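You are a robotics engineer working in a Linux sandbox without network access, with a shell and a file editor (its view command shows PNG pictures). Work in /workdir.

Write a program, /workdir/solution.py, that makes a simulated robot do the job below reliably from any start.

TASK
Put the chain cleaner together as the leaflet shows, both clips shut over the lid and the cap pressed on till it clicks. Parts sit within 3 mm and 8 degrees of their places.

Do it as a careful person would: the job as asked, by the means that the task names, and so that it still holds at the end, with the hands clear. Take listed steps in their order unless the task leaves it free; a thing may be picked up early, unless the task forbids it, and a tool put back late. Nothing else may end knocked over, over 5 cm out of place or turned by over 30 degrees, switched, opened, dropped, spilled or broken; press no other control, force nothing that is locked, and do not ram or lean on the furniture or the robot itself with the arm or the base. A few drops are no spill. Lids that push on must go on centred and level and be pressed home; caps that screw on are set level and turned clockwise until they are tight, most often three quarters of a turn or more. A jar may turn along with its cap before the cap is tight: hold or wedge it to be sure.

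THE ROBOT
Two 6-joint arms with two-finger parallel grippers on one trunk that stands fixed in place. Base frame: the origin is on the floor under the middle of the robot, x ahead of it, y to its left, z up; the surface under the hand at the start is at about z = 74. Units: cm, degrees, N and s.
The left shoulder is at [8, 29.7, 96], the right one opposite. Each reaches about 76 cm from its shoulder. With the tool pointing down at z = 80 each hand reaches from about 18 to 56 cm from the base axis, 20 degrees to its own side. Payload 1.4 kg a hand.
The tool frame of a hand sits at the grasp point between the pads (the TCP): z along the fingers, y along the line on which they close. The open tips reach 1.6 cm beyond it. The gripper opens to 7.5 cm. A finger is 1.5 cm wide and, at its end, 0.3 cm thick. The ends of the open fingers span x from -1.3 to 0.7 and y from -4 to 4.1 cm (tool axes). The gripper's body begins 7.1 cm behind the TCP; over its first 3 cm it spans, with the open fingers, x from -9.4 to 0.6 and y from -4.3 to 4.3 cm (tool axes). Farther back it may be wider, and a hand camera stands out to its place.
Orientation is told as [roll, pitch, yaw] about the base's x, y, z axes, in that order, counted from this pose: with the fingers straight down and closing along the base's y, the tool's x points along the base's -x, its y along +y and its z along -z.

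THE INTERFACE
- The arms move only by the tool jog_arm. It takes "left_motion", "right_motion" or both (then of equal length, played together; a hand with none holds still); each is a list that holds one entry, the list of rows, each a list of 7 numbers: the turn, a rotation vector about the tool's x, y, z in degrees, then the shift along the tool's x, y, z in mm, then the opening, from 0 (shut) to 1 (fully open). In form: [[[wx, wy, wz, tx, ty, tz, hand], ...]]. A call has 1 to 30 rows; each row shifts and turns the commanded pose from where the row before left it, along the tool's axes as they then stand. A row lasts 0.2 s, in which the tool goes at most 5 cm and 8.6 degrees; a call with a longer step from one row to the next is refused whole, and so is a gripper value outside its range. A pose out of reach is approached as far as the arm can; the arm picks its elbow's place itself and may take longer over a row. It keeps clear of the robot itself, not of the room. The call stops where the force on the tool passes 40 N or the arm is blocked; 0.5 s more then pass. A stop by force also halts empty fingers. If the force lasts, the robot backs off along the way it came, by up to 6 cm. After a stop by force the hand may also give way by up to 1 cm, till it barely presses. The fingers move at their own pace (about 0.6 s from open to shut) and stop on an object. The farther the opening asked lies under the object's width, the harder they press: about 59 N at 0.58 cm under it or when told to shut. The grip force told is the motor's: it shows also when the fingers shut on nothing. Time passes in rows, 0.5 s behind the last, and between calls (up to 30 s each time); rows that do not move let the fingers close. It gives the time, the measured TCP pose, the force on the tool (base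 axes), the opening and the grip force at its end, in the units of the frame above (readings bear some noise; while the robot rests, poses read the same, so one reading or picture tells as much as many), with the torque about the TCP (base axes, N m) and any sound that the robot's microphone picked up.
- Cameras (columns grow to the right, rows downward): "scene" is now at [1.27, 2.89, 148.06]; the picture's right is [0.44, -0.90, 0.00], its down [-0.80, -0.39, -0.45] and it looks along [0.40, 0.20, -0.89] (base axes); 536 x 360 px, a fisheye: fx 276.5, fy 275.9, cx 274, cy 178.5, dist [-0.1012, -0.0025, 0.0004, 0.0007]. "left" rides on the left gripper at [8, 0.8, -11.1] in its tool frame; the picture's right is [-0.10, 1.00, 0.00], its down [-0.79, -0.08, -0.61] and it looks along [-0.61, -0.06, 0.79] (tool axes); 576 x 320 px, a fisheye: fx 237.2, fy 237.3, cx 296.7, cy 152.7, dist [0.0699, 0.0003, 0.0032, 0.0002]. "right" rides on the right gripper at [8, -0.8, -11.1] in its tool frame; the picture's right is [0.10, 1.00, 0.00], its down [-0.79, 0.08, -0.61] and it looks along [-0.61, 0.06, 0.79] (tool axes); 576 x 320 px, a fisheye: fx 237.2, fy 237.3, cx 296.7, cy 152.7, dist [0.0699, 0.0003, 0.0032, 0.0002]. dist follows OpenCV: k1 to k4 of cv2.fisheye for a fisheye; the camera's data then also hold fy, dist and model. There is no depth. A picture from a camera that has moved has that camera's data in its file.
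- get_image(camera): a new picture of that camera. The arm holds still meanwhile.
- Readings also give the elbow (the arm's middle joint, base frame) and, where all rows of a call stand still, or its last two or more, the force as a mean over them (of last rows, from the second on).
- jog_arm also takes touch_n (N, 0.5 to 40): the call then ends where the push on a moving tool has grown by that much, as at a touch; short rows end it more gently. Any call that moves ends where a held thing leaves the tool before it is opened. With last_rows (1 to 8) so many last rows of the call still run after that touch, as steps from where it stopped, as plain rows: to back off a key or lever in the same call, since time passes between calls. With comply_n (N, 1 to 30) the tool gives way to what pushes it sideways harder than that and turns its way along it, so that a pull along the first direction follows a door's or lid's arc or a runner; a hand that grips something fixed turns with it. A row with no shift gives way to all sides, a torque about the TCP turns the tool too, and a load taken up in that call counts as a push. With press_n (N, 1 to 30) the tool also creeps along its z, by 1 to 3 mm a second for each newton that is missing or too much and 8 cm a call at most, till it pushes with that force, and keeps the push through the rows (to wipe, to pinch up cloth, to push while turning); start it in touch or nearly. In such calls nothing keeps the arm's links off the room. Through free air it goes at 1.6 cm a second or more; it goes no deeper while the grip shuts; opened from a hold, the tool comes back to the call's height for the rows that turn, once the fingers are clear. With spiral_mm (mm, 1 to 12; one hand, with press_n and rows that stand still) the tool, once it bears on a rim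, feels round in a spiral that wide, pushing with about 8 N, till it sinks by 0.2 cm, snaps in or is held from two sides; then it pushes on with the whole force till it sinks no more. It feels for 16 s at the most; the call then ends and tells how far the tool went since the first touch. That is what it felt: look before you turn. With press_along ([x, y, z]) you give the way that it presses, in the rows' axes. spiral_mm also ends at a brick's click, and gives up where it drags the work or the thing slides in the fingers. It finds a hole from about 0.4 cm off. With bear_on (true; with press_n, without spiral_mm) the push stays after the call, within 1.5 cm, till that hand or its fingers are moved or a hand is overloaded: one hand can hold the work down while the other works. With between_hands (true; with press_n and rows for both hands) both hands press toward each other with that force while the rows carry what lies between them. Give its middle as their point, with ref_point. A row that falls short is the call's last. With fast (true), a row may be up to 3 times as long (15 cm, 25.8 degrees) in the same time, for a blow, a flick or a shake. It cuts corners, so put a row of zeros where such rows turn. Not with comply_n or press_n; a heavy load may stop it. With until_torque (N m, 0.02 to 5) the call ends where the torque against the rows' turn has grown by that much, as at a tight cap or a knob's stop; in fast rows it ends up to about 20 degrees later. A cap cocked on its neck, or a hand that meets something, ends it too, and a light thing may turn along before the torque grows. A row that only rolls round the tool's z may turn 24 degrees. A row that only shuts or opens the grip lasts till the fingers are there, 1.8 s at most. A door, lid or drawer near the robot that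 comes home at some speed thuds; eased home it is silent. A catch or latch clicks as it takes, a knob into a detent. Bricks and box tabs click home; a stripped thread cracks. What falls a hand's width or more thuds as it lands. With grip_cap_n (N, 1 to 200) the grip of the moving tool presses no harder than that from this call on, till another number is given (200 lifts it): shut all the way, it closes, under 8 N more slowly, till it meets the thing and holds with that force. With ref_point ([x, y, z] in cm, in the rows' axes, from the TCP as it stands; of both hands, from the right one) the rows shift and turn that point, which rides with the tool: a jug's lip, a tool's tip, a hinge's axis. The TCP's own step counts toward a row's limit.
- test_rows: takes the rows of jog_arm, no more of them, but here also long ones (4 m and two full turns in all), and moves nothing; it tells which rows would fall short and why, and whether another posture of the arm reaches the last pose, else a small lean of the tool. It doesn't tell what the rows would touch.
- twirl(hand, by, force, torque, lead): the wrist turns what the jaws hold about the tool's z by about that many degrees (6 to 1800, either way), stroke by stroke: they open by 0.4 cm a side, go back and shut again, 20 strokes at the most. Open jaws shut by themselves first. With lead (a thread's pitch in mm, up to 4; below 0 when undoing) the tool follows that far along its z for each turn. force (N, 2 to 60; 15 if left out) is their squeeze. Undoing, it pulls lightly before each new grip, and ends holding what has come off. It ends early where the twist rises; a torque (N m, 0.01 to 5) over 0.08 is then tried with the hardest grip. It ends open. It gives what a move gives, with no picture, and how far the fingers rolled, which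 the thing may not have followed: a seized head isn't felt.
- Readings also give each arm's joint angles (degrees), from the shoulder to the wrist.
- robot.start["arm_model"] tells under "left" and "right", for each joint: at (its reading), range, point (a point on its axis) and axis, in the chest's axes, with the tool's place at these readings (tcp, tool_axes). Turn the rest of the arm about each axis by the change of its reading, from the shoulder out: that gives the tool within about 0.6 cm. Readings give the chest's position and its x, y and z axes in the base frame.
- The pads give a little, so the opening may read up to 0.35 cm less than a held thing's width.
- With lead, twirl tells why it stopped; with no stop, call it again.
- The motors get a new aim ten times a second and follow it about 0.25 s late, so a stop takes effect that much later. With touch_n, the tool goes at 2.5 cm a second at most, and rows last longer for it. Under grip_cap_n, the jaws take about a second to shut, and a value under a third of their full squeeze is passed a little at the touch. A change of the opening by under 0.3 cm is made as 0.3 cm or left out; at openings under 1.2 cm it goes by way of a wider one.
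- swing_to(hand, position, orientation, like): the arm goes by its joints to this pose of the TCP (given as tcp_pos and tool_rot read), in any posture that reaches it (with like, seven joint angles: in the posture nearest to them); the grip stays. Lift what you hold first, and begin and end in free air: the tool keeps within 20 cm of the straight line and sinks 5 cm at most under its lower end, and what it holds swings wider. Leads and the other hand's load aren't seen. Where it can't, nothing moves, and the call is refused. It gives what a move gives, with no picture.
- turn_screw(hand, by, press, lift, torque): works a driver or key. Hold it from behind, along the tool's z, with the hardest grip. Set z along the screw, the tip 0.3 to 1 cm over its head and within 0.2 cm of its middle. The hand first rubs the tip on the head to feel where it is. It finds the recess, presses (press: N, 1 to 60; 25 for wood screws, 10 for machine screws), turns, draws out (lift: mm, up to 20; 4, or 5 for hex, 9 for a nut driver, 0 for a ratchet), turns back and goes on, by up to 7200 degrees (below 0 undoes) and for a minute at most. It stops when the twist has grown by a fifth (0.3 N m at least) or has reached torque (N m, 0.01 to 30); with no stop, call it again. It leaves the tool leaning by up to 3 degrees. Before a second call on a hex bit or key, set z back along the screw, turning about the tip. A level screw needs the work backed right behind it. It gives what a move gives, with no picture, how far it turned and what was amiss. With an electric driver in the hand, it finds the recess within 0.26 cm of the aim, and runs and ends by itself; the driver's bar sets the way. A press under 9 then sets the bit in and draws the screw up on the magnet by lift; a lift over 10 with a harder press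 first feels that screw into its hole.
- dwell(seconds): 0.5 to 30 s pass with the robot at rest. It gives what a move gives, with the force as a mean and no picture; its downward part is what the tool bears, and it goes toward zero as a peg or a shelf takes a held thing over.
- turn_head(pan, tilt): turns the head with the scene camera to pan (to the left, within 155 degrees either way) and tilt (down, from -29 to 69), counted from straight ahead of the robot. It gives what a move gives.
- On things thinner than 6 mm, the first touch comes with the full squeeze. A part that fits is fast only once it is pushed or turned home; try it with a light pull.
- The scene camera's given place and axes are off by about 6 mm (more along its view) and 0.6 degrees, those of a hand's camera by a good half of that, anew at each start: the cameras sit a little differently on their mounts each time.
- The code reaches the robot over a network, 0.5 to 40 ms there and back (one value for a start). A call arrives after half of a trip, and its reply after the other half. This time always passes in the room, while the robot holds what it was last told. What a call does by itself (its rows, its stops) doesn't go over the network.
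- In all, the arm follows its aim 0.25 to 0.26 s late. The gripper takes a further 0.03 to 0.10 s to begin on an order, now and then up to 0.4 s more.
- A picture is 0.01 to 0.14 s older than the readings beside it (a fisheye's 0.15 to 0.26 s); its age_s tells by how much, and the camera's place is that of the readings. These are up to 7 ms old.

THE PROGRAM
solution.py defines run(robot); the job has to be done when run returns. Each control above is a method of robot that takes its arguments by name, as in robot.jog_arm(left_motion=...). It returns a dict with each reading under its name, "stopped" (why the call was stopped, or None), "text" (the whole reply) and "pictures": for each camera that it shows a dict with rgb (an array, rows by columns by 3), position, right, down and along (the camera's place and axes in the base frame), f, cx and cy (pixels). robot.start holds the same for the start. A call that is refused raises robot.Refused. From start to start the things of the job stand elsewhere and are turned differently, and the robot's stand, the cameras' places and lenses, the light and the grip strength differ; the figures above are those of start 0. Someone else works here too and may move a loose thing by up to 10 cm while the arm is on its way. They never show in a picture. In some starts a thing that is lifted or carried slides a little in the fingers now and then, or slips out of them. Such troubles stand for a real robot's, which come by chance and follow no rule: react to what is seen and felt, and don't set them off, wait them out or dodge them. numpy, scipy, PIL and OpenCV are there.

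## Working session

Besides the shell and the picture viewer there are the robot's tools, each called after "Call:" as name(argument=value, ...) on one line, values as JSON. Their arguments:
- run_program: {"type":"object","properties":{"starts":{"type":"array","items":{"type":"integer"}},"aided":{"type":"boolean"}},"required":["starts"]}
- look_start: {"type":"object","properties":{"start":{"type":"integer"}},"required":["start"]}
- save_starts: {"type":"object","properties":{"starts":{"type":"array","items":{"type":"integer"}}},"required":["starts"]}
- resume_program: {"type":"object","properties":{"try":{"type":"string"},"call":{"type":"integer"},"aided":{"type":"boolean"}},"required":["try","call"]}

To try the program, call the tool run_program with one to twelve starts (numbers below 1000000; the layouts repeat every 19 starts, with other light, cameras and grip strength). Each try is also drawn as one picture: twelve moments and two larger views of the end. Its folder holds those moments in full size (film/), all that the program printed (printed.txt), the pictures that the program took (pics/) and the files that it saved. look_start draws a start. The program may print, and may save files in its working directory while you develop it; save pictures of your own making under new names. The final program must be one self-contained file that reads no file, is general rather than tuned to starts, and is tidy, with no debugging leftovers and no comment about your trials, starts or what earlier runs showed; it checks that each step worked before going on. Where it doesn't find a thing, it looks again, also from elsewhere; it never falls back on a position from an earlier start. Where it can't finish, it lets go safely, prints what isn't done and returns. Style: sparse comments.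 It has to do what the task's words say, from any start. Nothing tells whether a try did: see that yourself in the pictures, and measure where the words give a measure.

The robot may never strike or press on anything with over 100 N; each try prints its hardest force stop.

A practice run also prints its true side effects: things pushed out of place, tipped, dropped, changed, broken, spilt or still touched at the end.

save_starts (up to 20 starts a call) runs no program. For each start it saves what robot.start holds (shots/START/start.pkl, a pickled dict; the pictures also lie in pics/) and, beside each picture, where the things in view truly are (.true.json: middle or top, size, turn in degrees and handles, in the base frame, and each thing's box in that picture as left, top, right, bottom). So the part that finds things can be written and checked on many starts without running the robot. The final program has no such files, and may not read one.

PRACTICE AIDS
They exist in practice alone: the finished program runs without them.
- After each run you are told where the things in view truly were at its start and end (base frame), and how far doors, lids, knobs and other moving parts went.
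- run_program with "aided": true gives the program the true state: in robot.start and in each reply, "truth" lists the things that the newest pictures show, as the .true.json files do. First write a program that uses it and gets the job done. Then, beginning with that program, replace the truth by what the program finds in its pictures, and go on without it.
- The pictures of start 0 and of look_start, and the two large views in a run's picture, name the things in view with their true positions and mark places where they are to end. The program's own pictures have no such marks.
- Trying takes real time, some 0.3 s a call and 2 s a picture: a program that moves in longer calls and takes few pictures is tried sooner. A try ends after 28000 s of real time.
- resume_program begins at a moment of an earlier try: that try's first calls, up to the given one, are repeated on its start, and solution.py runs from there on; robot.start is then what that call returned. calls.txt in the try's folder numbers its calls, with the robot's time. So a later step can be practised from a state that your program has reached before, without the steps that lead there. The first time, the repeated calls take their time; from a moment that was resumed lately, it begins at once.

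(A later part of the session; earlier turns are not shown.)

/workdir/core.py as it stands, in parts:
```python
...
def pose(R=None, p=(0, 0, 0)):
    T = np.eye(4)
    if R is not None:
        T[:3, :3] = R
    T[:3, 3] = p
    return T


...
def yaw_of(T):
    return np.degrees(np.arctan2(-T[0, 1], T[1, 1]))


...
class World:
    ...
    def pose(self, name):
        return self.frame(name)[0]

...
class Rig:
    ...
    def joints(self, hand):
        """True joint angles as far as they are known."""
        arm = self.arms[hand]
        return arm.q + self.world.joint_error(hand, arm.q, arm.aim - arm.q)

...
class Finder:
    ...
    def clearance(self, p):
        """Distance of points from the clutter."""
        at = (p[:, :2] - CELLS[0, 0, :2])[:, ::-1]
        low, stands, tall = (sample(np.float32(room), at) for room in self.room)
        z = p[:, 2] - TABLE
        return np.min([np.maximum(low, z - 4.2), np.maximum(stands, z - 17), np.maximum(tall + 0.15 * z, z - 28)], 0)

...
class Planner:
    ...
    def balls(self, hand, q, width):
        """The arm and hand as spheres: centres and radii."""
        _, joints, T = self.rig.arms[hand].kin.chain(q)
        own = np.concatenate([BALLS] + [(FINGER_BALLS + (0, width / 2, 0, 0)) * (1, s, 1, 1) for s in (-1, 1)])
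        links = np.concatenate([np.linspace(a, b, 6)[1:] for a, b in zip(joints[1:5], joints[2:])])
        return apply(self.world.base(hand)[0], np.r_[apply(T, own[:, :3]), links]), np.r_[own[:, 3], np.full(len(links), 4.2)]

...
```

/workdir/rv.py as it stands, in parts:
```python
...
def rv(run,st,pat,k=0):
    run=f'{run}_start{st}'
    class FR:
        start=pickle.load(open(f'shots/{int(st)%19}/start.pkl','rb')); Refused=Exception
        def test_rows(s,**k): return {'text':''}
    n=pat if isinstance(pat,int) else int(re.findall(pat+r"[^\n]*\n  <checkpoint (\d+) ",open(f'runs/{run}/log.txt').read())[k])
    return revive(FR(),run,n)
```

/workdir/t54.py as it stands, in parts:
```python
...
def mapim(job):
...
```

```bash
cd /workdir && cat src/m_job.py src/z_run.py
```

```text
# ---------------------------------------------------------------- the job

class Seat:
    """A part's place, how far above it the part meets a rim, and the play that it has there."""

    def __init__(self, place, entry, play, turns, top, base="tub", tip=(0, 0, 0), span=(0, 0), floor=0.0, ceiling=np.inf,
                 dip=0.45, sunk=0.17, above=((0.2, 0, 0.5),), lead=(0, 0), sight=(0, 1, 0), limits=(0.27, 6)):
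        self.place, self.entry, self.play, self.base = shift(*place), entry, np.array(play), base
        self.tolerance = spread(*0.75 * self.play, 0.12, *turns)
        self.tip = shift(*tip)  # the point that goes in first
        self.ends = np.array([(*span, 0)]) * [[1], [-1]]  # from there to both ends that must sink in
        self.floor, self.ceiling = floor, ceiling  # the fingertips end between these heights
        self.top = top  # where to press on the part
        self.above = above  # the way down to the opening
        self.lead = np.array([*lead, 0])  # where to aim first
        self.dip, self.sunk, self.sight, self.limits = dip, sunk, sight, limits

    def chance(self, errors, soft):
        x, y, yaw = np.abs(np.moveaxis(errors, -1, 0))
        return sigmoid((self.play[0] - x) / soft) * sigmoid((self.play[1] - y - yaw * self.ends[0, 0]) / soft)


def wheel_seat(x):
    return Seat((x, 0, 4.1), 0.97, (0.12, 0.05), (1.2, 8, 1.5), (0, 0, 1.6), span=(0, 1.5), floor=4.9, sunk=0.31, limits=(0.3, 10))


SEATS = {
    "magnet": Seat((*CUP, 0.35), 1.05, (0.055, 0.055), (2, 2, 10), (0, 0, 2.2), ceiling=1.95,
                   above=((0, -0.6, 2), (0, -0.5, 0.6), (0.2, 0, 0.5)), limits=(0.5, 14)),
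    "sponge": Seat((6.11, 0, 0.35), 3.25, (0.11, 0.12), (1.2, 1.2, 1.5), (0, 0, 5.35), floor=5.25,
                   above=((-0.25, 0, 1.8), (-0.25, 0, 0.5))),
    "brush 1": wheel_seat(NOTCHES[0]),
    "paddle": wheel_seat(NOTCHES[1]),
    "brush 2": wheel_seat(NOTCHES[2]),
    "handle": Seat((SLOT - 0.04, -6.72, 0.2), 2.42, (0.05, 0.06), (1.5, 1.5, 2), (0, 2.3, 2.1), tip=(0, 4.3, 0), dip=0.3,
                   above=((0, -0.6, 1.5), (0, -0.6, 0.6), (0.2, -0.05, 0.5)), lead=(0.04, 0.05), sight=(-0.75, 0.65, 0), limits=(0.3, 6)),
    "lid": Seat((0, 0, 4.25), 0.55, (0.2, 0.1), (1.2, 0.7, 0.7), (-1.5, 0, 2.8), span=(7.5, 0),
                above=((3.5, 0, 1.5), (-0.6, 0.2, 1.5, 6, 18, 1.2), (-0.6, 0.2, 0.5, 6, 18, 1.2)), limits=(0.3, 3)),
    "cap": Seat((0, 0, 3.05), 0.62, (0.055, 0.055), (1.5, 1.5, 15), (0, 0, 1.26), base="lid", dip=0.35, limits=(0.35, 8)),
}
HEEL = shift(-7.5, 2.2)  # the corner of the lid that goes on first
HEAD_VIEWS = ((35, 55), (-18, 55), (10, 55))
GAP = 0.25
SLIM = 1.5


class Job(Hands):
    def __init__(self, robot):
        super().__init__(robot)
        self.site, self.done = None, []

    def unknown(self):
        return [name for name, thing in self.things.items() if thing.T is None]

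    def scan(self, views=HEAD_VIEWS):
        """Maps the table with the head camera. Gives, for each missing thing, places where it may be."""
        hints = []
        for hand in HANDS:
            self.park(hand)
        for pan, tilt in views:
            self.rig.turn_head(pan, tilt)
            picture = self.rig.look("scene")
            self.finder.map(picture)
            for name in self.unknown():
                hints += [(score, name, T[:3, 3]) for score, T in self.finder.search(picture, name) if score > 0.3]
        return [hint[1:] for hint in sorted(hints, key=lambda h: (h[1] != "tub", -h[0]))]

    def inspect(self, point):
        """Looks at a place from near by, and takes in whatever missing thing shows there."""
        views = []
        for hand in HANDS:
            busy = [self.planner.claim(other(hand))] if self.held(other(hand)) else []
            cost, q = self.planner.view(hand, point[None], lambda d: 1.5 * (1 + d[2]), keep_clear=busy)
            views.append((cost + 4 * bool(self.held(hand)), q, hand))
        _, q, hand = min(views, key=lambda v: v[0])
        if q is None:
            return
        self.travel(hand, q, None if self.held(hand) else OPEN)
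        self.see(hand, *[name for name, thing in self.things.items() if thing.T is not None and thing.parent is None])
        for name in self.unknown():
            self.finder.identify(self.picture, name)
        self.finder.map(self.picture)

    def search(self, *wanted):
        """Looks till the wanted things are known: where they were, where the head camera hints, then everywhere."""
        def visit(places):
            looked, glimpses = [], self.finder.glimpses
            while (glimpses or places) and set(wanted) & set(self.unknown()):
                name, point = (glimpses or places).pop(0)
                if name in self.unknown() and all(np.linalg.norm(point - p) > 5 for p in looked):
                    looked.append(point)
                    self.inspect(np.r_[point[:2], TABLE + 1.5])

        around = [(0, 0, 0)] + [apply(turn(z=a), np.array([7, 0, 0])) for a in self.planner.random.uniform(0, 120) + np.arange(0, 360, 120)]
        visit([(name, self.things[name].last + step) for name in wanted if self.things[name].last is not None for step in around])
        for thorough in (False, True):
            missing = [name for name in wanted if name in self.unknown()]
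            if missing:
                visit([hint for hint in self.scan() if hint[0] in missing])
            if missing and thorough:
                spots = self.finder.blind_spots()
                visit([(name, point) for point in spots for name in missing])

    def prepare(self):
        for hand in HANDS:
            self.rig.follow(hand, self.rig.joint_path(hand, [PARK]), OPEN)
            if hand not in self.world.calibrated:
                self.rig.look(hand)
        for name, point in self.scan():
            if name in self.unknown() and name == "tub":
                self.inspect(point)
        self.search(*KINDS)

    def seek(self, *names):
        """Looks for some things, and for whatever else has gone from its place, so that nothing is set on it."""
        lost = [n for n in self.unknown() if n in names or self.things[n].last is not None and not self.things[n].sought]
        self.search(*lost)
        for name in lost:
            self.things[name].sought += 1

    def need(self, name):
        self.seek(name)
        if name in self.unknown():
            raise Failed(f"the {name} was not found")

    def move(self, name, aside=False):
        """Carries a thing to a better place. Where it is hemmed in, its neighbour is set aside instead."""
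        _, pick, goal = self.planner.transfer(name, self.goals(name)[aside:], name != "tub")
        if pick is None:
            if self.things[name].parent is None:
                self.planner.stubborn[name] += 1
                neighbours = self.planner.near(apply(self.world.pose(name), self.world.cloud(name)), 2.5, name)
                if neighbours and not aside and self.planner.stubborn[name] % 2:
                    self.move(neighbours[0], aside=True)
                self.lose(name)
            raise Failed(f"the {name} is out of reach")
        say("  move", name, pick.hand, round(pick.cost, 1), goal[:2, 3], round(yaw_of(goal)))  #D
        self.take(name, pick)
        self.put_down(pick.hand, name, goal)

    def misplaced(self, coming=None):
        """Chooses the site for the work, where the left hand works well and the right one can watch.
        Gives the things to be moved for it."""
        self.need("tub")
        tub, site = self.world.pose("tub"), self.planner.work_pose()
        patience = np.inf if "handle" in self.done else 6 if self.done else 3
        if self.things["tub"].parent is None and self.planner.site_cost(tub) < self.planner.site_cost(site) + patience:
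            self.site = tub
            return [name for name in self.planner.in_the_way(tub) if name != coming and self.planner.stubborn[name] < 2]
        self.site = site
        return self.planner.in_the_way(site) + ["tub"]

    def goals(self, name):
        return [(0, self.site)] * (name == "tub") + self.planner.spots(name, self.site)[:150]

    def set_up_tub(self, coming):
        for _ in range(8):
            names = self.misplaced(coming)
            if not names:
                return
            self.move(names[0])
        raise Failed("the tub could not be set up")

    def fetch(self, name):
        for hop in range(4):
            self.need(name)
            picks = self.planner.picks(name, "left", True)
            if picks and picks[0].cost < 2.5 + 2 * hop:
                return self.take(name, picks[0])
            self.move(name)
        raise Failed(f"the {name} could not be taken")

    def holding(self, name, x, y, z, pitch=0, roll=0, yaw=0):
        """The left hand's pose that has the part so far from its mouth. The lid may lean on its heel."""
        lean = HEEL @ turn(z=yaw) @ turn(y=-pitch) @ turn(x=-roll) @ inv(HEEL)
        return self.mouth(name) @ shift(x, y, z) @ lean @ inv(self.things[name].T @ SEATS[name].tip)

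    def watch(self, name):
        """Sets the right hand's camera to see a part's place from the front, out of the left hand's way."""
        seat, planner, width = SEATS[name], self.planner, self.rig.arms["left"].width + 1
        poses = [self.holding(name, *at) for at in ((0, 0, 0), (0, 0, -seat.entry), (0, 0, 3.5), *seat.above)]
        joints = [q for q in (self.rig.solve("left", T) for T in poses) if q is not None] + [self.rig.joints("left")]
        claims, palm = [planner.claim("left", q, width) for q in joints], [(None, MODELS["palm"][0], poses[0], None)]
        length = 1 + seat.ends[0, 0]
        points = apply(self.mouth(name), box(-length, length, -0.3 * length, 0.3 * length, -2, 2))
        front, own = self.world.pose("tub")[:3, :3] @ seat.sight, unit(points.mean(0) - apply(poses[0], np.array(LENS)))
        for extra in (0, 1.5, 3.5):
            _, q = planner.view("right", points, lambda d: 4 * (d @ own) ** 2 + (1 - d @ front), SLIM,
                                [(centres, radii + extra) for centres, radii in claims], palm, aside=38)
            if q is not None:
                self.travel("right", q, SLIM)
                if self.rig.hindrance("left", joints, width) != "arm":
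                    return self.unsettle_arm("right")
        raise Failed("the right hand finds no place to watch from")

    def check_work(self, name, hands=HANDS):
        """Updates the part and the tub, and makes sure that both are there."""
        work, there = [name, "tub"] + ["lid"] * (name == "cap"), []
        for hand in hands:
            covered = name == "lid" and np.linalg.norm(self.offset(name)[0][:2]) < 2
            there.append(self.check_grip(hand, *work[:1 if covered else None]) if self.held(hand) == name else self.see(hand, *work))
        if all(not seen.get("tub") and not seen.get("lid") for seen in there):
            if not self.finder.identify(self.picture, "tub"):
                self.lose("tub")
            raise Moved("the tub is not where it was")
        return [seen[name] for seen in there]

    def mouth(self, name):
        seat = SEATS[name]
        return self.world.pose(seat.base) @ shift(z=seat.entry) @ seat.place @ seat.tip

    def offset(self, name):
        """The part's error from its mouth in x, y and yaw, and the height of its higher end."""
        T = inv(self.mouth(name)) @ self.world.pose(name) @ SEATS[name].tip
        return np.r_[T[:2, 3], np.radians(yaw_of(T))], apply(T, SEATS[name].ends)[:, 2].max()

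    def approach(self, name):
        above = SEATS[name].above
        for points in (above[:1], above[1:]):
            if points:
                self.check_work(name)
                self.rig.line("left", [self.holding(name, *point) for point in points])

    def start_afresh(self, name):
        """Goes back up, and doubts what the pictures have told so far."""
        way = [(0, 0, 1.5), SEATS[name].above[0]] if name == "lid" else SEATS[name].above[::-1]
        self.rig.line("left", [self.holding(name, *point) for point in way])
        for moved in (name, "tub"):
            self.unsettle(moved)
        for hand in HANDS:
            self.unsettle_arm(hand)

    def engage(self, name):
        """Sets the part down on its opening by the shoulder alone, hop after hop, till it sinks in.
        Each miss tells where the opening is not."""
        rig, thing, seat = self.rig, self.things[name], SEATS[name]
        guesses = self.planner.random.standard_t(4, (3000, 3)) * (0.05, 0.05, 0.001 * seat.ends[0, 0]) + seat.lead
        belief, rim = np.ones(len(guesses)), 0.0

        def swung(height):
            return rig.joints("left") + np.eye(6)[1] * (height - self.offset(name)[1]) / down[2]

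        for hop in range(24):
            if hop % 8 == 0:
                if hop:
                    self.start_afresh(name)
                self.approach(name)
                belief, rim = belief ** 0.6, 0.0
            down = rig.arms["left"].kin.jacobian(rig.joints("left"), self.mouth(name)[:3, 3])[:3, 1]
            aim = guesses[(seat.chance(guesses[:500, None] - guesses, 0.02) @ belief).argmax()] if hop else seat.lead
            for _ in range(1 if hop % 8 else 2):
                if hop % 2 == 0:
                    self.check_work(name)
                goal = shift(*down * GAP / down[2]) @ self.mouth(name) @ pose(rot((0, 0, aim[2])), (*aim[:2], rim))
                if np.abs(self.miss("left", thing.T @ seat.tip, goal, seat.tolerance, False)[0][3:5]).max() > 3.5:
                    say("    ASKEW")  #D
                    self.approach(name)
                error = self.steer("left", thing.T @ seat.tip, goal, seat.tolerance, arc=True)
                if self.offset(name)[1] > rim + GAP + 0.9:
                    raise Failed(f"something is in the way of the {name}")
            if (error * seat.tolerance)[:2].max() > 0.2:
                say("    WIDE", error)  #D
                continue
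            inside = rig.tool_at("left", swung(rim - 0.12))
            deeper = shift(*-0.08 * unit(down[:2]), -seat.dip) @ inside
            rig.follow("left", [swung(rim - 0.12)] * 3 + rig.straight("left", [inside, deeper], 0.15), free=False)
            landed, height = self.offset(name)
            say("    HOP", name, hop, self.steered, 10 * aim * (1, 1, 5.7), 10 * landed * (1, 1, 5.7), round(10 * height, 1))  #D
            self.unsettle("tub", 0.15)
            if height < rim - seat.sunk:
                self.unsettle("tub")
                self.unsettle(name, 0.5)
                self.check_work(name)
                say("    IN?", round(10 * self.offset(name)[1], 1))  #D
                if self.offset(name)[1] < rim - seat.sunk:
                    return
            landed[:2] -= (down @ self.mouth(name)[:3, :2]) / down[2] * min(0, height - rim)
            belief *= 1 - 0.8 * seat.chance(landed - guesses, 0.012)
            rim += 0.5 * np.clip(self.offset(name)[1] - rim, -0.05, 0.15)
            rig.follow("left", [swung(rim + GAP + 0.1)])
        raise Failed(f"the {name} does not go in")

    def hook_lid(self):
        """Hooks the leaning lid over a corner of the tub. While it swings level, it draws the tub along,
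        first lengthways and then sideways, and so lines it up."""
        lid = self.things["lid"]

        def hover(*point):
            self.steer("left", lid.T @ HEEL, self.holding("lid", *point) @ lid.T @ HEEL, SEATS["lid"].tolerance, tries=4)
            self.tell("HOVER")  #D

        def draw(points, x, y):
            self.rig.line("left", [self.holding("lid", *point) for point in points], step=0.11, free=False)
            self.things["tub"].T = self.things["tub"].T @ shift(x, y)
            self.unsettle("tub", 0.8)
            self.check_work("lid", ["right"])
            self.tell("DRAWN")  #D

        for _ in range(5):
            self.approach("lid")
            for z in (0.2, -0.4):
                self.check_work("lid", ["right"])
                self.rig.line("left", [self.holding("lid", -0.6, 0.2, z, 6, 18, 1.2)], step=0.2, free=False)
                hover(-0.6, 0.2, z, 6, 18, 1.2)
            draw([(0.2, 0.2, -0.4, 6, 18, 1.2), (0.3, 0.2, -0.4, 2, 18, 1.2), (0.6, 0.2, -0.4, 0, 18, 1.2)], 0.55, 0)
            draw([(0.2, -0.2, -0.4, 0, 18), (0.2, -0.45, -0.4, 0, 7), (0.2, -0.8, -0.42, 0, 2), (0.2, -0.85, -0.45)], 0.15, -0.8)
            if self.offset("lid")[1] > -0.3 and np.abs(self.offset("lid")[0][:2]).max() < 0.3:
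                draw([(0, 0, -0.75)], 0, 0)
            self.check_work("lid")
            self.tell("LEVEL")  #D
            if self.offset("lid")[1] < -0.17:
                return
            self.start_afresh("lid")
        raise Failed("the lid does not go on")

    def tell(self, label):  #D
        T = inv(self.mouth("lid")) @ self.world.pose("lid")  #D
        say("    " + label, self.steered, "heel", 10 * ((T @ HEEL)[:3, 3] - HEEL[:3, 3]), "rot", np.degrees(rotvec(T[:3, :3])), "high", round(10 * self.offset("lid")[1], 1), self.rig.reply["left_ft_force"])  #D

    def lower(self, name):
        """Leads an engaged part down to its seat."""
        world, seat, before = self.world, SEATS[name], np.inf
        for push in range(7):
            height = self.offset(name)[1]
            tips = (inv(world.pose(seat.base)) @ world.pose("left") @ shift(z=1.6))[2, 3]
            left = np.clip(height + seat.entry, tips - seat.ceiling, tips - seat.floor)
            say("    DOWN", push, round(height + seat.entry, 2), round(tips - seat.floor, 2), self.rig.reply["left_ft_force"])  #D
            if left < 0.14 or left < (0.32 if push < 4 else max(0.4, seat.entry / 2)) and before - left < 0.04:
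                return
            step = min(left + 0.1 + 0.12 * push, max(1.0, left / 2), tips - seat.floor)
            self.rig.line("left", [self.holding(name, 0, 0, height - step)], step=0.3, free=False)
            self.unsettle("tub")
            self.unsettle(name, 0.3)
            self.check_work(name)
            before = left
        raise Failed(f"the {name} jams")

    def insert(self, name):
        """Brings the held part into its place and lets it go."""
        seat = SEATS[name]
        checkpoint(self, "insert")  #D
        self.travel("left", shift(z=2.5) @ self.holding(name, *seat.above[0]))
        self.unsettle(name, 0.3)
        self.unsettle("tub", 0.3)
        self.check_grip("left", name, "tub")
        self.watch(name)
        if name == "lid":
            self.hook_lid()
        else:
            self.engage(name)
        self.lower(name)
        self.let_go("left", name, 0.45)
        self.world.put(name, seat.base, seat.place, np.zeros(6))
        self.lift("left", 4)

    def sits(self, name):
        """Looks at a part that was let go, and tells whether it is in its place."""
        seat = SEATS[name]
        self.unsettle("tub", 0.5)
        self.unsettle(name)
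        if True not in self.check_work(name):
            self.lose(name)
            raise Failed(f"the {name} is not in its place")
        T, axis = inv(seat.place) @ self.things[name].T, 1 if self.things[name].kind in (*REST, "handle") else 2
        errors = np.maximum(apply(T @ seat.tip - seat.tip, seat.ends), (-np.inf, -np.inf, -0.1))
        distance, angle = np.linalg.norm(errors, axis=1).max(), np.degrees(np.arccos(min(1, T[axis, axis])))
        say("    SEATED", name, 10 * (T @ seat.tip - seat.tip)[:3, 3], round(angle, 1), round(10 * distance, 1))  #D
        return distance < seat.limits[0] and angle < seat.limits[1]

    def second_look(self, name):
        point, depth, _, yaws, _ = GRIPS[KINDS[name]][0]
        self.need("tub")
        self.travel("left", shift(z=5) @ self.world.pose("tub") @ SEATS[name].place @ grasp(point, depth, yaws[0], 0), OPEN)
        return self.sits(name)

    def press(self, name, forces, aside=0.0):
        """Presses on a fitted part with the shut fingers, harder and harder till it clicks."""
        rig, world, tips, yaw = self.rig, self.world, shift(z=1.6), GRIPS[KINDS[name]][0][3][0]

        def goal(up):
            point = apply(world.pose(name), np.array(SEATS[name].top) + (0, aside, 0))
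            return shift(*point + (0, 0, up)) @ turn(z=yaw_of(world.pose("tub")) + yaw) @ pose(DOWN)

        self.travel("left", goal(3) @ inv(tips), 0)
        rig.line("left", [goal(0.7) @ inv(tips)])
        self.check_work(name)
        self.steer("left", tips, goal(0.4), spread(0.12, 0.12, 0.2, 2, 2, 5), arc=True)
        rig.line("left", [goal(-0.1) @ inv(tips)], free=False)
        for force in forces:
            rig.bear_down("left", force, tips[:3, 3])
            say("    PRESS", force, rig.reply["left_ft_force"], 10 * (inv(goal(0)) @ world.pose("left") @ tips)[:3, 3], rig.heard)  #D
            if self.clicked():
                break
        rig.bear_down("left", 0, tips[:3, 3])
        self.lift("left", 3)

    def clicked(self):
        return "snap" in self.rig.heard or "click" in self.rig.heard

    def fit(self, name):
        if self.things[name].parent == "tub" and self.second_look(name):
            return
        if self.held("left") != name:
            self.set_up_tub(name)
            self.fetch(name)
        self.rig.heard = ""
        self.insert(name)
        placed = self.sits(name)
        if name == "cap":
            if placed:
                self.press(name, (8, 14, 20, 26, 31))
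                placed = self.clicked()
        elif (name == "lid" or not placed) and np.linalg.norm((self.things[name].T - SEATS[name].place)[:2, 3]) < 0.5:
            self.press(name, (20,) if name == "lid" else (6,))
            placed = self.sits(name)
        if not placed:
            raise Failed(f"the {name} does not sit right")

    def shut_clip(self, side):
        """Swings a clip up with one finger of the leaning hand, then squeezes it home."""
        rig, world, finger = self.rig, self.world, shift(0, side * OPEN / 2, 1.1)
        width = 3.3 + (3.3 if world.clips[-side] < 5 else 2.48)

        def lip(angle, lean, out=0.0, back=0.0):
            point = apply(clip_pose(side, angle), np.array([0, 0.6, 2.26]))
            return world.pose("tub") @ shift(1.3, *point[1:]) @ turn(x=-side * lean) @ pose(DOWN) @ shift(0, side * out, -back)

        self.need("tub")
        self.park("right")
        if world.clips[side] < 80:
            rig.heard = ""
            self.press("lid", (22,), 1.3 * side)
        self.travel("left", lip(80, 48, 0.7, 4) @ inv(finger), OPEN)
        for back in (1.5, 0):
            self.check_work("lid", ["left"])
            rig.line("left", [lip(80, 48, 0.5, back) @ inv(finger)])
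        self.check_work("lid", ["left"])
        self.steer("left", finger, lip(80, 48, 0.3), spread(0.25, 0.2, 0.2, 3, 3, 3), tries=4)
        stroke = [lip(angle, lean) @ inv(finger) for angle, lean in ((65, 45), (50, 38), (35, 28), (22, 15), (12, 0))]
        rig.line("left", stroke, step=0.4, free=False)
        world.set_clips({side: 14})
        self.unsettle("tub", 0.5)
        self.see("left", "tub", "lid")
        rig.line("left", [world.pose("tub") @ grasp((1.1, side * (3.3 - width / 2), 5.45), 0.5, 0, 0)], free=False)
        rig.heard = ""
        for force in (15, 25, 36, 48):
            rig.grip("left", 0, force)
            reached = rig.arms["left"].width
            say("    CLIP", side, force, reached, rig.reply["left_grasp_force"], rig.heard)  #D
            if self.clicked() or reached < width:
                break
        rig.grip("left", OPEN)
        self.lift("left", 4)
        self.unsettle("tub")
        if not self.clicked() and abs(reached - width + 0.1) > 0.15:
            raise Failed("a clip does not shut")
        world.set_clips({side: 0})
        self.check_work("lid", ["left"])

    def recover(self, keep=None, stuck=False):
        """Frees the hands and puts down what they hold, except for a part to be kept for another try."""
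        for hand in HANDS:
            self.rig.reset_command(hand)
        self.separate()
        for hand in HANDS:
            name = self.held(hand)
            if name and self.rig.arms[hand].width < 0.6:
                self.lose(name)
            if self.world.pose(hand)[2, 3] < TABLE + 11:
                if not self.held(hand) and self.rig.arms[hand].opening == 0:
                    self.rig.grip(hand, self.rig.arms[hand].width + 1)
                self.lift(hand, 4)
        for hand in sorted(HANDS, key=lambda h: -self.world.pose(h)[2, 3]) if stuck else ():
            with suppress(Failed):
                self.park(hand)
        for hand in filter(self.held, HANDS):
            name = self.held(hand)
            self.seek()
            if "tub" in self.unknown() or self.misplaced() or (hand, name) != ("left", keep):
                goal = self.planner.set_down(name, self.goals(name))
                if goal is None:
                    raise Failed(f"there is no place for the {name}")
                self.put_down(hand, name, goal)

    def attempt(self, step, *arguments, tries=9):
        keep, reasons = None, []
        for n in range(tries):
            try:
                if n:
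                    self.recover(keep, stuck=reasons[-1] in reasons[:-1])
                say("STEP", step.__name__, arguments, n)  #D
                checkpoint(self)  #D
                return step(*arguments)
            except Failed as reason:
                say("  FAILED", reason)  #D
                checkpoint(self, "failed")  #D
                reasons.append(str(reason))
                keep = arguments[0] if isinstance(reason, Moved) and step == self.fit else None
                if n == tries - 1:
                    raise

    def withdraw(self):
        self.recover()
        for hand in HANDS:
            self.park(hand)

    def assemble(self):
        """Does the steps in the leaflet's order. Gives those that are not done, and why."""
        steps = {name: (self.fit, name) for name in SEATS if name != "cap"}
        steps.update({"back clip": (self.shut_clip, 1), "front clip": (self.shut_clip, -1), "cap": (self.fit, "cap")})
        try:
            self.attempt(self.prepare, tries=3)
            for name, step in steps.items():
                self.attempt(*step)
                self.done.append(name)
        except Failed as reason:
            return [name for name in steps if name not in self.done], reason
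        return [], None


def run(robot):
    job = Job(robot)
    left_over, reason = job.assemble()
    try:
        job.attempt(job.withdraw, tries=3)
    except Failed as problem:
        print(f"The hands could not be cleared: {problem}.")
    if left_over:
        print(f"Not done: {', '.join(left_over)} ({reason}).")
```

```bash
cd /workdir && grep -c "leant" runs/0{37,38,39,40,41}_start*/log.txt | grep -v ":0"; grep -l "leant" runs/0{37,38,39,40,41}_start*/* 2>/dev/null | head; ls runs/041_start64 | head -20; cat t54.py; cat rv.py
```

```text
runs/038_start26/log.txt:1
runs/041_start64/log.txt:5
runs/038_start26/log.txt
runs/038_start26/log05.pkl
runs/041_start64/log.txt
runs/041_start64/log04.pkl
calls.txt
check.pkl
film
film.png
log.txt
log00.pkl
log01.pkl
log02.pkl
log03.pkl
log04.pkl
log05.pkl
pics
printed.txt
solution.py
from rv import *
def mapim(job):
    f=job.finder; w=job.world; s=5
    im=np.zeros(f.bare.shape+(3,),np.uint8); im[f.seen]=60; im[f.bare]=(120,170,200)
    for r,c in zip(f.room,((0,160,0),(255,0,0),(0,0,255))): im[r<0]=c
    im=cv2.resize(im,None,fx=s,fy=s,interpolation=cv2.INTER_NEAREST)
    for n,t in w.things.items():
        if w.known(n):
            for p in apply(w.pose(n),t.cloud()): cv2.circle(im,(int((p[1]+50.5)*s),int((p[0]-9.5)*s)),1,(255,255,255),-1)
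    return im[::-1,::-1]
if __name__=='__main__':
    job=rv('038',39,r"STEP fit \('sponge")
    a=mapim(job); b=cv2.imread('shots/1/pics/000_scene.png') 
    import glob; b=cv2.imread(sorted(glob.glob('runs/038_start39/pics/*scene.png'))[1]); b=cv2.resize(b,(596,400))
    cv2.imwrite('tmp/s.png',np.hstack([a,b]))
from off import *
import sys,re
exec(open('dev.py').read().replace("def say(*a):","def say_(*a):"))
say=core.say=lambda *a:None
core.checkpoint=lambda *a:None
def rv(run,st,pat,k=0):
    run=f'{run}_start{st}'
    class FR:
        start=pickle.load(open(f'shots/{int(st)%19}/start.pkl','rb')); Refused=Exception
        def test_rows(s,**k): return {'text':''}
    n=pat if isinstance(pat,int) else int(re.findall(pat+r"[^\n]*\n  <checkpoint (\d+) ",open(f'runs/{run}/log.txt').read())[k])
    return revive(FR(),run,n)
```

```bash
cd /workdir && grep -B14 -A6 "leant" runs/038_start26/log.txt | grep -v identify | cut -c1-260 | head -40; echo ----; grep -m1 -B12 -A30 "leant" runs/041_start64/log.txt | grep -v identify| cut -c1-260
```

```text
      [607] r lid 0.90 tub 0.93 rel.err [ 0.4  2.  -0.8] 0.7 true [-0.1 -0.8  1. ] y0 t1
    DOWN 1 0.05 5.97 [0.6, 0.6, 0.4]
      [610] l lid 0.73 tub 0.45 rel.err [0.1 0.6 0.6] 0.5 true [-0.1 -0.8  1. ] y0 t1
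      [611] r lid 0.89 tub 0.93 rel.err [ 0.3  0.5 -0.7] 0.6 true [-0.1 -0.8  1. ] y0 t1
    SEATED lid [-0.   0.   0.3] 0.3
      [615] l lid 0.93 tub 0.29 rel.err [0.3 0.5 0.3] 0.6 true [-0.1 -0.8 -0. ] y0 t0
      [616] r lid 0.81 tub 0.94 rel.err [0.5 0.5 0.2] 0.6 true [-0.1 -0.8 -0. ] y0 t0
    PRESS 20 [-0.8, 0.8, 24.9] [ 2.1  0.9 -5. ] 
      [629] l lid 0.93 tub 0.52 rel.err [ 0.3 -0.9  1.3] 0.8 true [-0.3  0.2 -1. ] y0 t0
      [630] r lid 0.90 tub 0.93 rel.err [ 0.9 -0.8  0.8] 0.5 true [-0.3  0.2 -1. ] y0 t0
    SEATED lid [ 0.1 -0.3 -0.2] 0.4
STEP shut_clip (1,) 0
  <checkpoint 630 >
      route right -5.9 42 4.7
   [637] jog_arm None the left forearm leant on something, up to 7 N
      [638] l lid 0.88 tub 0.90 rel.err [ 0.8 -0.6  0.7] 0.3 true [-0.3  0.2 -1. ] y0 t0
      [640] l lid 0.58 tub 0.75 rel.err [ 0.7 -0.5  0.6] 0.2 true [-0.3  0.2 -1. ] y0 t0
      [642] l lid 0.42 tub 0.45 rel.err [ 0.7 -0.5 -0.4] 0.2 true [-0.3  0.2 -0. ] y0 t0
      [646] l tub 0.40 lid 0.67 err [ 7.7 -6.4 -0.1] -1.2
   [648] jog_arm None heard: click
    CLIP 1 15 5.7 9.8 heard: click
----
      [535] l lid 0.76 tub 0.57 rel.err [ 0.5 -0.6  0.2] 0.1 true [-0.1  0.2  1. ] y0 t1
      [536] r lid 0.92 tub 0.93 rel.err [ 0.4 -0.6  0.3] 0.2 true [-0.1  0.2  1. ] y0 t1
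    SEATED lid [0.  0.1 1.2] 0.7 1.4
      [540] l lid 0.73 tub 0.54 rel.err [ 0.4 -0.6  0.3] 0.2 true [-0.1  0.2  1. ] y0 t1
      [541] r lid 0.91 tub 0.92 rel.err [ 0.4 -0.6  0.2] 0.2 true [-0.1  0.2  1. ] y0 t1
    PRESS 20 [-0.1, 0.9, 23.5] [ 2.   1.3 -3.4] 
      [554] l lid 0.76 tub 0.63 rel.err [-0.3 -0.8  2.7] 0.6 true [ 0.8  0.4 -1. ] y0 t0
      [555] r lid 0.95 tub 0.92 rel.err [-0.2 -1.   0.6] 0.5 true [ 0.8  0.4 -1. ] y0 t0
    SEATED lid [ 0.3 -0.6 -0.5] 1.0 1.3
STEP shut_clip (1,) 0
  <checkpoint 555 >
      route right -3.9 35 4.1
   [564] jog_arm stopped in row 26 (left hand): the arm was blocked; the commanded pose is now the measured one the left forearm leant on something, up to 15 N | stops so far: 1 | stopped in row 26 (left hand): the arm was blocked; the commanded pose is now th
  FAILED the left arm stopped: stopped in row 26 (left hand): the arm was blocked; the commanded pose is now the measured one
  <checkpoint 564 failed>
   [565] swing_to None stops so far: 1
   [566] swing_to None stops so far: 1
STEP shut_clip (1,) 1
  <checkpoint 566 >
   [567] jog_arm stopped in row 3 (left hand): the arm was blocked (forearm on something outside); the commanded pose is now the measured one the left forearm leant on something, up to 23 N | stops so far: 2 | stopped in row 3 (left hand): the arm was blocked 
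  FAILED the left arm stopped: stopped in row 3 (left hand): the arm was blocked (forearm on something outside); the commanded pose is now the measured one
  <checkpoint 567 failed>
   [568] swing_to None stops so far: 2
   [569] swing_to None stops so far: 2
STEP shut_clip (1,) 2
  <checkpoint 569 >
   [570] jog_arm stopped in row 4 (left hand): the arm was blocked; the commanded pose is now the measured one the left forearm leant on something, up to 20 N | stops so far: 3 | stopped in row 4 (left hand): the arm was blocked; the commanded pose is now the 
  FAILED the left arm stopped: stopped in row 4 (left hand): the arm was blocked; the commanded pose is now the measured one
  <checkpoint 570 failed>
   [571] swing_to None stops so far: 3
   [572] swing_to None stops so far: 3
   [573] jog_arm None stops so far: 3
STEP shut_clip (1,) 3
  <checkpoint 573 >
   [574] jog_arm stopped in row 4 (left hand): the arm was blocked; the commanded pose is now the measured one the left forearm leant on something, up to 56 N | stops so far: 4 | stopped in row 4 (left hand): the arm was blocked; the commanded pose is now the 
  FAILED the left arm stopped: stopped in row 4 (left hand): the arm was blocked; the commanded pose is now the measured one
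  <checkpoint 574 failed>
   [575] swing_to None stops so far: 4
   [576] swing_to None stops so far: 4
   [577] jog_arm None stops so far: 4
   [580] jog_arm None stops so far: 4
STEP shut_clip (1,) 4
  <checkpoint 580 >
```

```bash
cd /workdir && cat src/i_find.py
```

```text
# ---------------------------------------------------------------- finding things

CELLS = np.moveaxis(np.mgrid[10:90.0, -50:70.0], 0, 2)
CELLS = np.dstack([CELLS, np.full(CELLS.shape[:2], TABLE)])


def in_reach(p):
    return (p[..., 0] > 17) & (p[..., 0] < 84) & (p[..., 1] > -38) & (p[..., 1] < 58)


class Finder:
    """Searches pictures for the things, and maps what else stands on the table."""

    def __init__(self, world):
        self.world = world
        self.bare = np.zeros(CELLS.shape[:2], bool)
        self.seen, self.paper, self.paint = (self.bare.copy() for _ in range(3))
        self.eye, self.room, self.glimpses = None, None, []

    def covered(self, eye, bodies):
        rays = (CELLS - eye).reshape(-1, 3)
        hidden = sum(np.isfinite(solid.hit(apply(inv(T), eye), rays @ T[:3, :3])) for _, solid, T, _ in bodies)
        return ndimage.binary_dilation(hidden.reshape(self.bare.shape) > 0, np.ones((3, 3)), 2)

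    def map(self, picture):
        camera = self.world.camera(picture)[0]
        uv = picture.project(apply(inv(camera), CELLS))
        free = picture.shows(uv, 6) & (unit(CELLS - camera[:3, 3])[..., 2] < -0.5)
        free &= ~self.covered(camera[:3, 3], self.world.bodies())
        self.bare |= free & (sample(picture.likeness("table"), uv) > 0.5)
        self.paint |= free & (sample(picture.likeness("paint"), uv) > 0.5)
        if picture.camera == "scene":
            self.eye = camera[:3, 3]
            self.seen |= free
            self.paper |= free & (sample(picture.likeness("paper"), uv) > 0.5)
        self.build()

    def explain(self, name):
        self.seen &= ~self.covered(self.eye, [b for b in self.world.bodies() if b[0] == name])
        self.build()

    def block(self, points):
        """Marks the table under some points as taken."""
        near = np.linalg.norm(CELLS[:, :, None, :2] - points[::3, :2], axis=3).min(2) < 1.5
        self.seen, self.bare = self.seen | near, self.bare & ~near
        self.build()

    def build(self):
        """Large white patches are upright sheets, painted ones may be stands; the other clutter counts as low."""
        clutter = ndimage.binary_opening(self.seen & ~self.bare, np.ones((2, 2)))
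        sheets = ndimage.label(ndimage.binary_closing(self.paper & ~self.bare, iterations=3) & clutter)[0]
        large = np.bincount(sheets.ravel())[sheets] * (sheets > 0) > 130
        tall = ndimage.binary_dilation(ndimage.binary_fill_holes(large), iterations=3, mask=clutter)
        stands = ndimage.binary_dilation(ndimage.binary_opening(self.paint & clutter, np.ones((2, 2))), iterations=2)
        self.room = [ndimage.distance_transform_edt(~m) - ndimage.distance_transform_edt(m) if m.any() else np.full(m.shape, 99)
                     for m in (clutter, stands, tall)]

    def clearance(self, p):
        """Distance of points from the clutter."""
        at = (p[:, :2] - CELLS[0, 0, :2])[:, ::-1]
        low, stands, tall = (sample(np.float32(room), at) for room in self.room)
        z = p[:, 2] - TABLE
        return np.min([np.maximum(low, z - 4.2), np.maximum(stands, z - 17), np.maximum(tall + 0.15 * z, z - 28)], 0)

    def blind_spots(self):
        """Places all over the table, beginning with those where most is unexplained."""
        table = ndimage.binary_closing(self.bare, iterations=5) & in_reach(CELLS)
        doubt, spots = ndimage.gaussian_filter(np.float32(table & ~self.bare), 3) + 1e-3 * table, []
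        while doubt.max() > 5e-4 and len(spots) < 10:
            spots.append(CELLS[np.unravel_index(doubt.argmax(), doubt.shape)])
            doubt[np.linalg.norm(CELLS - spots[-1], axis=2) < 14] = 0
        return spots

    def seeds(self, picture, camera, thing, rest, others):
        """Places on the table where a patch of the thing's colour lies."""
        solid = thing.solids[0][0]
        centre = apply(rest, solid.centre)
        uv = np.moveaxis(np.mgrid[:picture.size[1], :picture.size[0]][::-1], 0, 2)[::2, ::2]
        spots = on_plane(camera, picture.ray(uv), TABLE + centre[2])
        usable = in_reach(spots) & picture.shows(uv)
        if picture.camera in HANDS:
            usable = usable * np.clip(2 - np.linalg.norm(spots - camera[:3, 3], axis=2) / 27, 0, 1)
        if not usable.any():
            return []
        size = min(solid.radius, 0.4 * solid.radius + 0.6) * picture.focal[0] / (camera[2, 3] - TABLE) / 1.3
        like = np.max([picture.likeness(s.colour) for s, _ in self.world.assembly(thing.name) if s.radius >= solid.radius], 0)
        wood = picture.likeness("wood")
        response = cv2.GaussianBlur(like, (0, 0), 0.5 * size) * cv2.GaussianBlur(wood, (0, 0), 2 * size + 1)
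        response = response[::2, ::2] * usable
        peaks = (response == ndimage.maximum_filter(response, 2 * int(0.6 * size + 1) + 1)) & (response > 0.05)
        spots = spots[peaks][np.argsort(-response[peaks])]
        for _, other, T, _ in others:
            spots = spots[~(other.hit(apply(inv(T), camera[:3, 3]), (spots - camera[:3, 3]) @ T[:3, :3]) < 1.1)]
        return spots[:6]

    def rate(self, picture, camera, thing, T, others, window):
        """Score of a pose on the table, and the pose slid to where it fits best."""
        mine = [(None, solid, T @ local, None) for solid, local in self.world.assembly(thing.name)]
        centre = apply(T, mine[0][1].centre)
        scale = picture.focal[0] / np.linalg.norm(centre - camera[:3, 3])
        score, offset, share = self.world.match(picture, camera, mine, others, window * scale, on_wood=True)
        moved = on_plane(camera, picture.ray(picture.project(apply(inv(camera), centre)) + offset), centre[2])
        return score * min(1.0, 0.3 + share), shift(*(moved - centre)) @ T

    def settle(self, picture, camera, thing, T, others, period):
        """The best few turns and shifts of a pose on the table, with their scores."""
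        def turned(T, angle, window):
            centre = apply(T, thing.solids[0][0].centre)
            return self.rate(picture, camera, thing, shift(*centre) @ turn(z=angle) @ shift(*-centre) @ T, others, window)

        tries = [turned(T, a, 0.4 + 0.5 * thing.solids[0][0].radius) for a in np.arange(0, max(min(period, 180), 1), 22.5)]
        scores = np.array([score for score, _ in tries])
        peaks = (scores >= np.maximum(np.roll(scores, 1), np.roll(scores, -1))) & (scores > max(0.2, 0.88 * scores.max()))
        out = []
        for i in np.flatnonzero(peaks)[:3]:
            for flip in (0, 180) if period == 360 else (0,):
                best = turned(tries[i][1], flip, 1.0)
                for angle in (10, 5, 2.5) if period else ():
                    best = max([best] + [turned(best[1], a, 0.5) for a in (-angle, angle)], key=lambda t: t[0])
                out.append(best)
        return out

    def search(self, picture, name):
        """Poses on the table at which the picture may show the thing, best first."""
        thing, camera = self.world.things[name], self.world.camera(picture)[0]
        others = [b for b in self.world.bodies() if b[0] != name and self.world.root(b[0]) != name]
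        solid, out = thing.solids[0][0], []
        for fallen, rest in enumerate(thing.rests):
            found, period = [], 180 if fallen else PERIOD.get(thing.kind, 180)
            for spot in self.seeds(picture, camera, thing, rest, others):
                if all(np.linalg.norm(spot - apply(T, solid.centre)) > 0.8 * solid.radius for _, T in found):
                    found += self.settle(picture, camera, thing, shift(*spot[:2], TABLE) @ rest, others, period)
            out += found
        return sorted(out, key=lambda t: -t[0])

    def identify(self, picture, name):
        """Takes the thing into the world if a hand's picture shows it beyond doubt."""
        world, thing = self.world, self.world.things[name]
        before, fits = (world.x.copy(), world.P.copy(), thing.parent, thing.T), []
        found = self.search(picture, name)[:4 * len(thing.rests)]
        for score, T in found:
            reverse = PERIOD.get(thing.kind) == 360 and T[:3, 0] @ found[0][1][:3, 0] < -0.9
            if (found[0][0] if reverse else score) > 0.42 and np.linalg.norm(T[:3, 3] - picture.given[:3, 3]) < 46:
                world.put(name, None, T, np.zeros(6))
                world.loosen(name, spread(2, 2, 0.01, 0.1, 0.1, 6), pose(T[:3, :3].T))
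                x, P, share = world.fit(picture, [name], slide=False)
                others = [b for b in world.bodies(x) if b[0] != name and world.root(b[0]) != name]
                quality = (share[name] or 0) + self.rate(picture, world.camera(picture, x)[0], thing, world.frame(name, x)[0], others, 0)[0]
                say("      identify", name, T[:2, 3], round(yaw_of(T)), round(score, 2), round(quality, 2), "" if T[2, 2] > 0.9 else T[2, :3])  #D
                fits.append((quality, T, x, P))
        world.x, world.P, thing.parent, thing.T = before
        if not fits:
            return False
        quality, T, x, P = max(fits, key=lambda fit: fit[0])
        rivals = [fit[0] for fit in fits if PERIOD.get(thing.kind) == 360 and fit[1][:3, 0] @ T[:3, 0] < 0]
        least = 1.15 if name == "paddle" and T[2, 2] > 0.9 else 1.2 if name == "tub" else 1.3
        if thing.last is not None and np.linalg.norm(T[:2, 3] - thing.last[:2]) < 14:
            least -= min(0.4, 0.08 + 0.12 * thing.sought)
        too_far = np.linalg.norm(T[:3, 3] - picture.given[:3, 3]) - 24 - 1.7 * thing.solids[0][0].radius
        if quality < max([least + 0.1 * np.clip(too_far, 0, 3.2)] + [rival + 0.08 for rival in rivals]):
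            self.glimpses += [(name, T[:3, 3])] * bool(quality > least)
            return False
        thing.parent, thing.T = None, T
        world.accept(x, P)
        self.explain(name)
        return True
```

```bash
cd /workdir && export OMP_NUM_THREADS=1 OPENBLAS_NUM_THREADS=1 && cat t62.py; cat > t63.py <<'E'
from t54 import *
import glob
ims=[]
for run,st,n in (('041',64,564),('038',26,630)):
    job=rv(run,st,n)
    a=mapim(job).copy()
    q=job.rig.joints('left'); c,r=job.planner.balls('left',q,7.5)
    print(np.round(c[14:],1), np.round(job.finder.clearance(c[14:])-r[14:],1))
    print(job.world.pose('tub')[:3,3], yaw_of(job.world.pose('tub')))
    b=cv2.imread(sorted(glob.glob(f'runs/{run}_start{st}/pics/*scene.png'))[0]); b=cv2.resize(b,(596,400))
    ims.append(np.hstack([a,b]))
cv2.imwrite('tmp/s.png',np.vstack(ims))
E
python3 t63.py; ls runs/041_start64/film; cat shots/7/pics/000_scene.true.json | head -c 2500
```

```text
from rv import *
np.set_printoptions(precision=1,suppress=True)
for n in (555,564,567,574):
    job=rv('041',64,n); w=job.world
    for h in HANDS:
        q=job.rig.joints(h); print(n,h,q,w.pose(h)[:3,3],'joints',*job.rig.arms[h].kin.chain(q)[1][2:].round(0).tolist())
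[[ 11.7  31.5  99.7]
 [ 15.5  32.5 103.2]
 [ 19.3  33.4 106.7]
 [ 23.2  34.3 110.2]
 [ 27.   35.3 113.7]
 [ 31.7  36.4 112.3]
 [ 36.4  37.6 110.9]
 [ 41.1  38.7 109.5]
 [ 45.8  39.9 108.1]
 [ 50.5  41.  106.6]
 [ 50.7  41.1 105. ]
 [ 50.9  41.1 103.3]
 [ 51.1  41.2 101.6]
 [ 51.3  41.2 100. ]
 [ 51.6  41.3  98.3]
 [ 50.7  40.6  98.1]
 [ 49.9  40.   97.8]
 [ 49.1  39.4  97.5]
 [ 48.3  38.8  97.3]
 [ 47.4  38.2  97. ]] [14.8 13.3 12.5 15.  18.5 17.1 14.   9.   4.2  0.7  0.1 -0.5 -0.8 -1.1 -1.5 -1.3 -1.4 -0.9 -0.2  0.8]
[39.716 23.066 73.988] -12.496565886909552
[[ 10.   29.7 100.9]
 [ 12.   29.3 105.8]
 [ 13.9  29.  110.7]
 [ 15.9  28.6 115.5]
 [ 17.9  28.3 120.4]
 [ 22.4  27.5 118.4]
 [ 27.   26.8 116.3]
 [ 31.5  26.1 114.2]
 [ 36.1  25.3 112.2]
 [ 40.6  24.6 110.1]
 [ 41.4  24.5 108.6]
 [ 42.2  24.4 107.2]
 [ 42.9  24.2 105.7]
 [ 43.7  24.1 104.2]
 [ 44.5  24.  102.7]
 [ 43.7  24.1 102. ]
 [ 42.9  24.3 101.3]
 [ 42.1  24.4 100.6]
 [ 41.3  24.5  99.9]
 [ 40.5  24.7  99.2]] [15.8 15.7 15.9 20.3 25.2 23.2 21.1 19.1 17.  14.6 13.4 12.  10.5  9.6  9.   9.6 10.2 10.8 11.4 12. ]
[37.576 25.42  73.999] -13.511995714449677
00_0s.png
01_23s.png
02_74s.png
03_125s.png
04_188s.png
05_302s.png
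06_426s.png
07_659s.png
08_772s.png
09_908s.png
10_1121s.png
11_1209s.png
{"time_s": 0.0, "things": [{"name": "blue cleaner tub", "centre": [45.2, 4.7, 76.4], "size": [15.0, 6.6, 4.8], "yaw": 102.0, "tilt": 0, "foot_top_z": [74.0, 78.8], "box": [202, 156, 253, 192]}, {"name": "round magnet", "centre": [39.9, 15.4, 75.1], "size": [1.6, 1.6, 2.2], "yaw": -165.0, "tilt": 0, "foot_top_z": [74.0, 76.2]}, {"name": "yellow sponge", "centre": [41.0, -8.0, 76.7], "size": [2.0, 3.6, 5.4], "yaw": 75.0, "tilt": 0, "foot_top_z": [74.0, 79.4], "box": [267, 167, 274, 186]}, {"name": "brush wheel", "centre": [26.4, 12.1, 75.6], "size": [3.3, 4.4, 3.3], "yaw": -150.0, "tilt": 0, "foot_top_z": [74.0, 77.3], "box": [203, 227, 216, 241]}, {"name": "paddle wheel", "centre": [37.5, 42.9, 75.6], "size": [3.3, 4.4, 3.3], "yaw": 81.0, "tilt": 0, "foot_top_z": [74.0, 77.3], "box": [115, 205, 126, 218]}, {"name": "brush wheel", "centre": [34.9, 20.1, 75.6], "size": [3.3, 4.4, 3.3], "yaw": -96.0, "tilt": 0, "foot_top_z": [74.0, 77.3], "box": [176, 204, 187, 218]}, {"name": "clear cleaner lid", "centre": [59.2, 10.5, 75.8], "size": [15.6, 5.0, 3.7], "yaw": -21.0, "tilt": 0, "foot_top_z": [74.0, 77.7], "box": [194, 120, 221, 161]}, {"name": "black handle", "centre": [43.4, 26.1, 75.1], "size": [2.2, 8.9, 2.3], "yaw": 96.0, "tilt": 0, "foot_top_z": [74.0, 76.3], "box": [160, 176, 169, 203]}, {"name": "scrap tray", "centre": [25.7, 41.0, 75.1], "size": [7.5, 10.0, 2.2], "yaw": -45.0, "tilt": 0, "foot_top_z": [74.0, 76.2], "box": [109, 226, 143, 265]}, {"name": "back orange clip", "centre": [40.0, 4.5, 77.6], "handles": [[39.3, 4.4, 77.7]], "moves": "turns", "axis": [0.2, -0.98, 0.0], "pivot": [41.3, 4.8, 77.4], "now": 80.0, "shut_open": [0.0, 80.0], "box": [224, 180, 234, 189]}, {"name": "front orange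 clip", "centre": [47.8, 6.1, 77.6], "handles": [[48.5, 6.3, 77.8]], "moves": "turns", "axis": [-0.2, 0.98, 0.0], "pivot": [46.6, 5.9, 77.4], "now": 80.0, "shut_open": [0.0, 80.0]}, {"name": "new seal", "centre": [17.1, 44.7, 74.5], "size": [2.9, 2.9, 1.0], "yaw": -45.0, "tilt": 0, "foot_top_z": [74.0, 75.0]}, {"name": "worn seal", "centre": [22.8, 50.4, 74.5], "size": [2.9, 2.9, 1.0], "yaw": -45.0, "tilt": 0, "foot_top_z": [74.0, 75.0], "box": [101, 250, 109, 260]}, {"name": "twenty-one tooth sprocket", "centre": [55.5, -21.7, 77.7], "size": [8.7, 8.7, 0.2], "yaw": -62.0, "tilt": 0, "foot_top_z": [77.6, 77.8], "box": [290, 121, 316, 142]}, {"name": "nineteen tooth sprocket", "centre": [63.3, -30.0, 77.7], "size": [7.9, 7.9, 0.2], "yaw": -59.0, "tilt": 0, "foot_to
```

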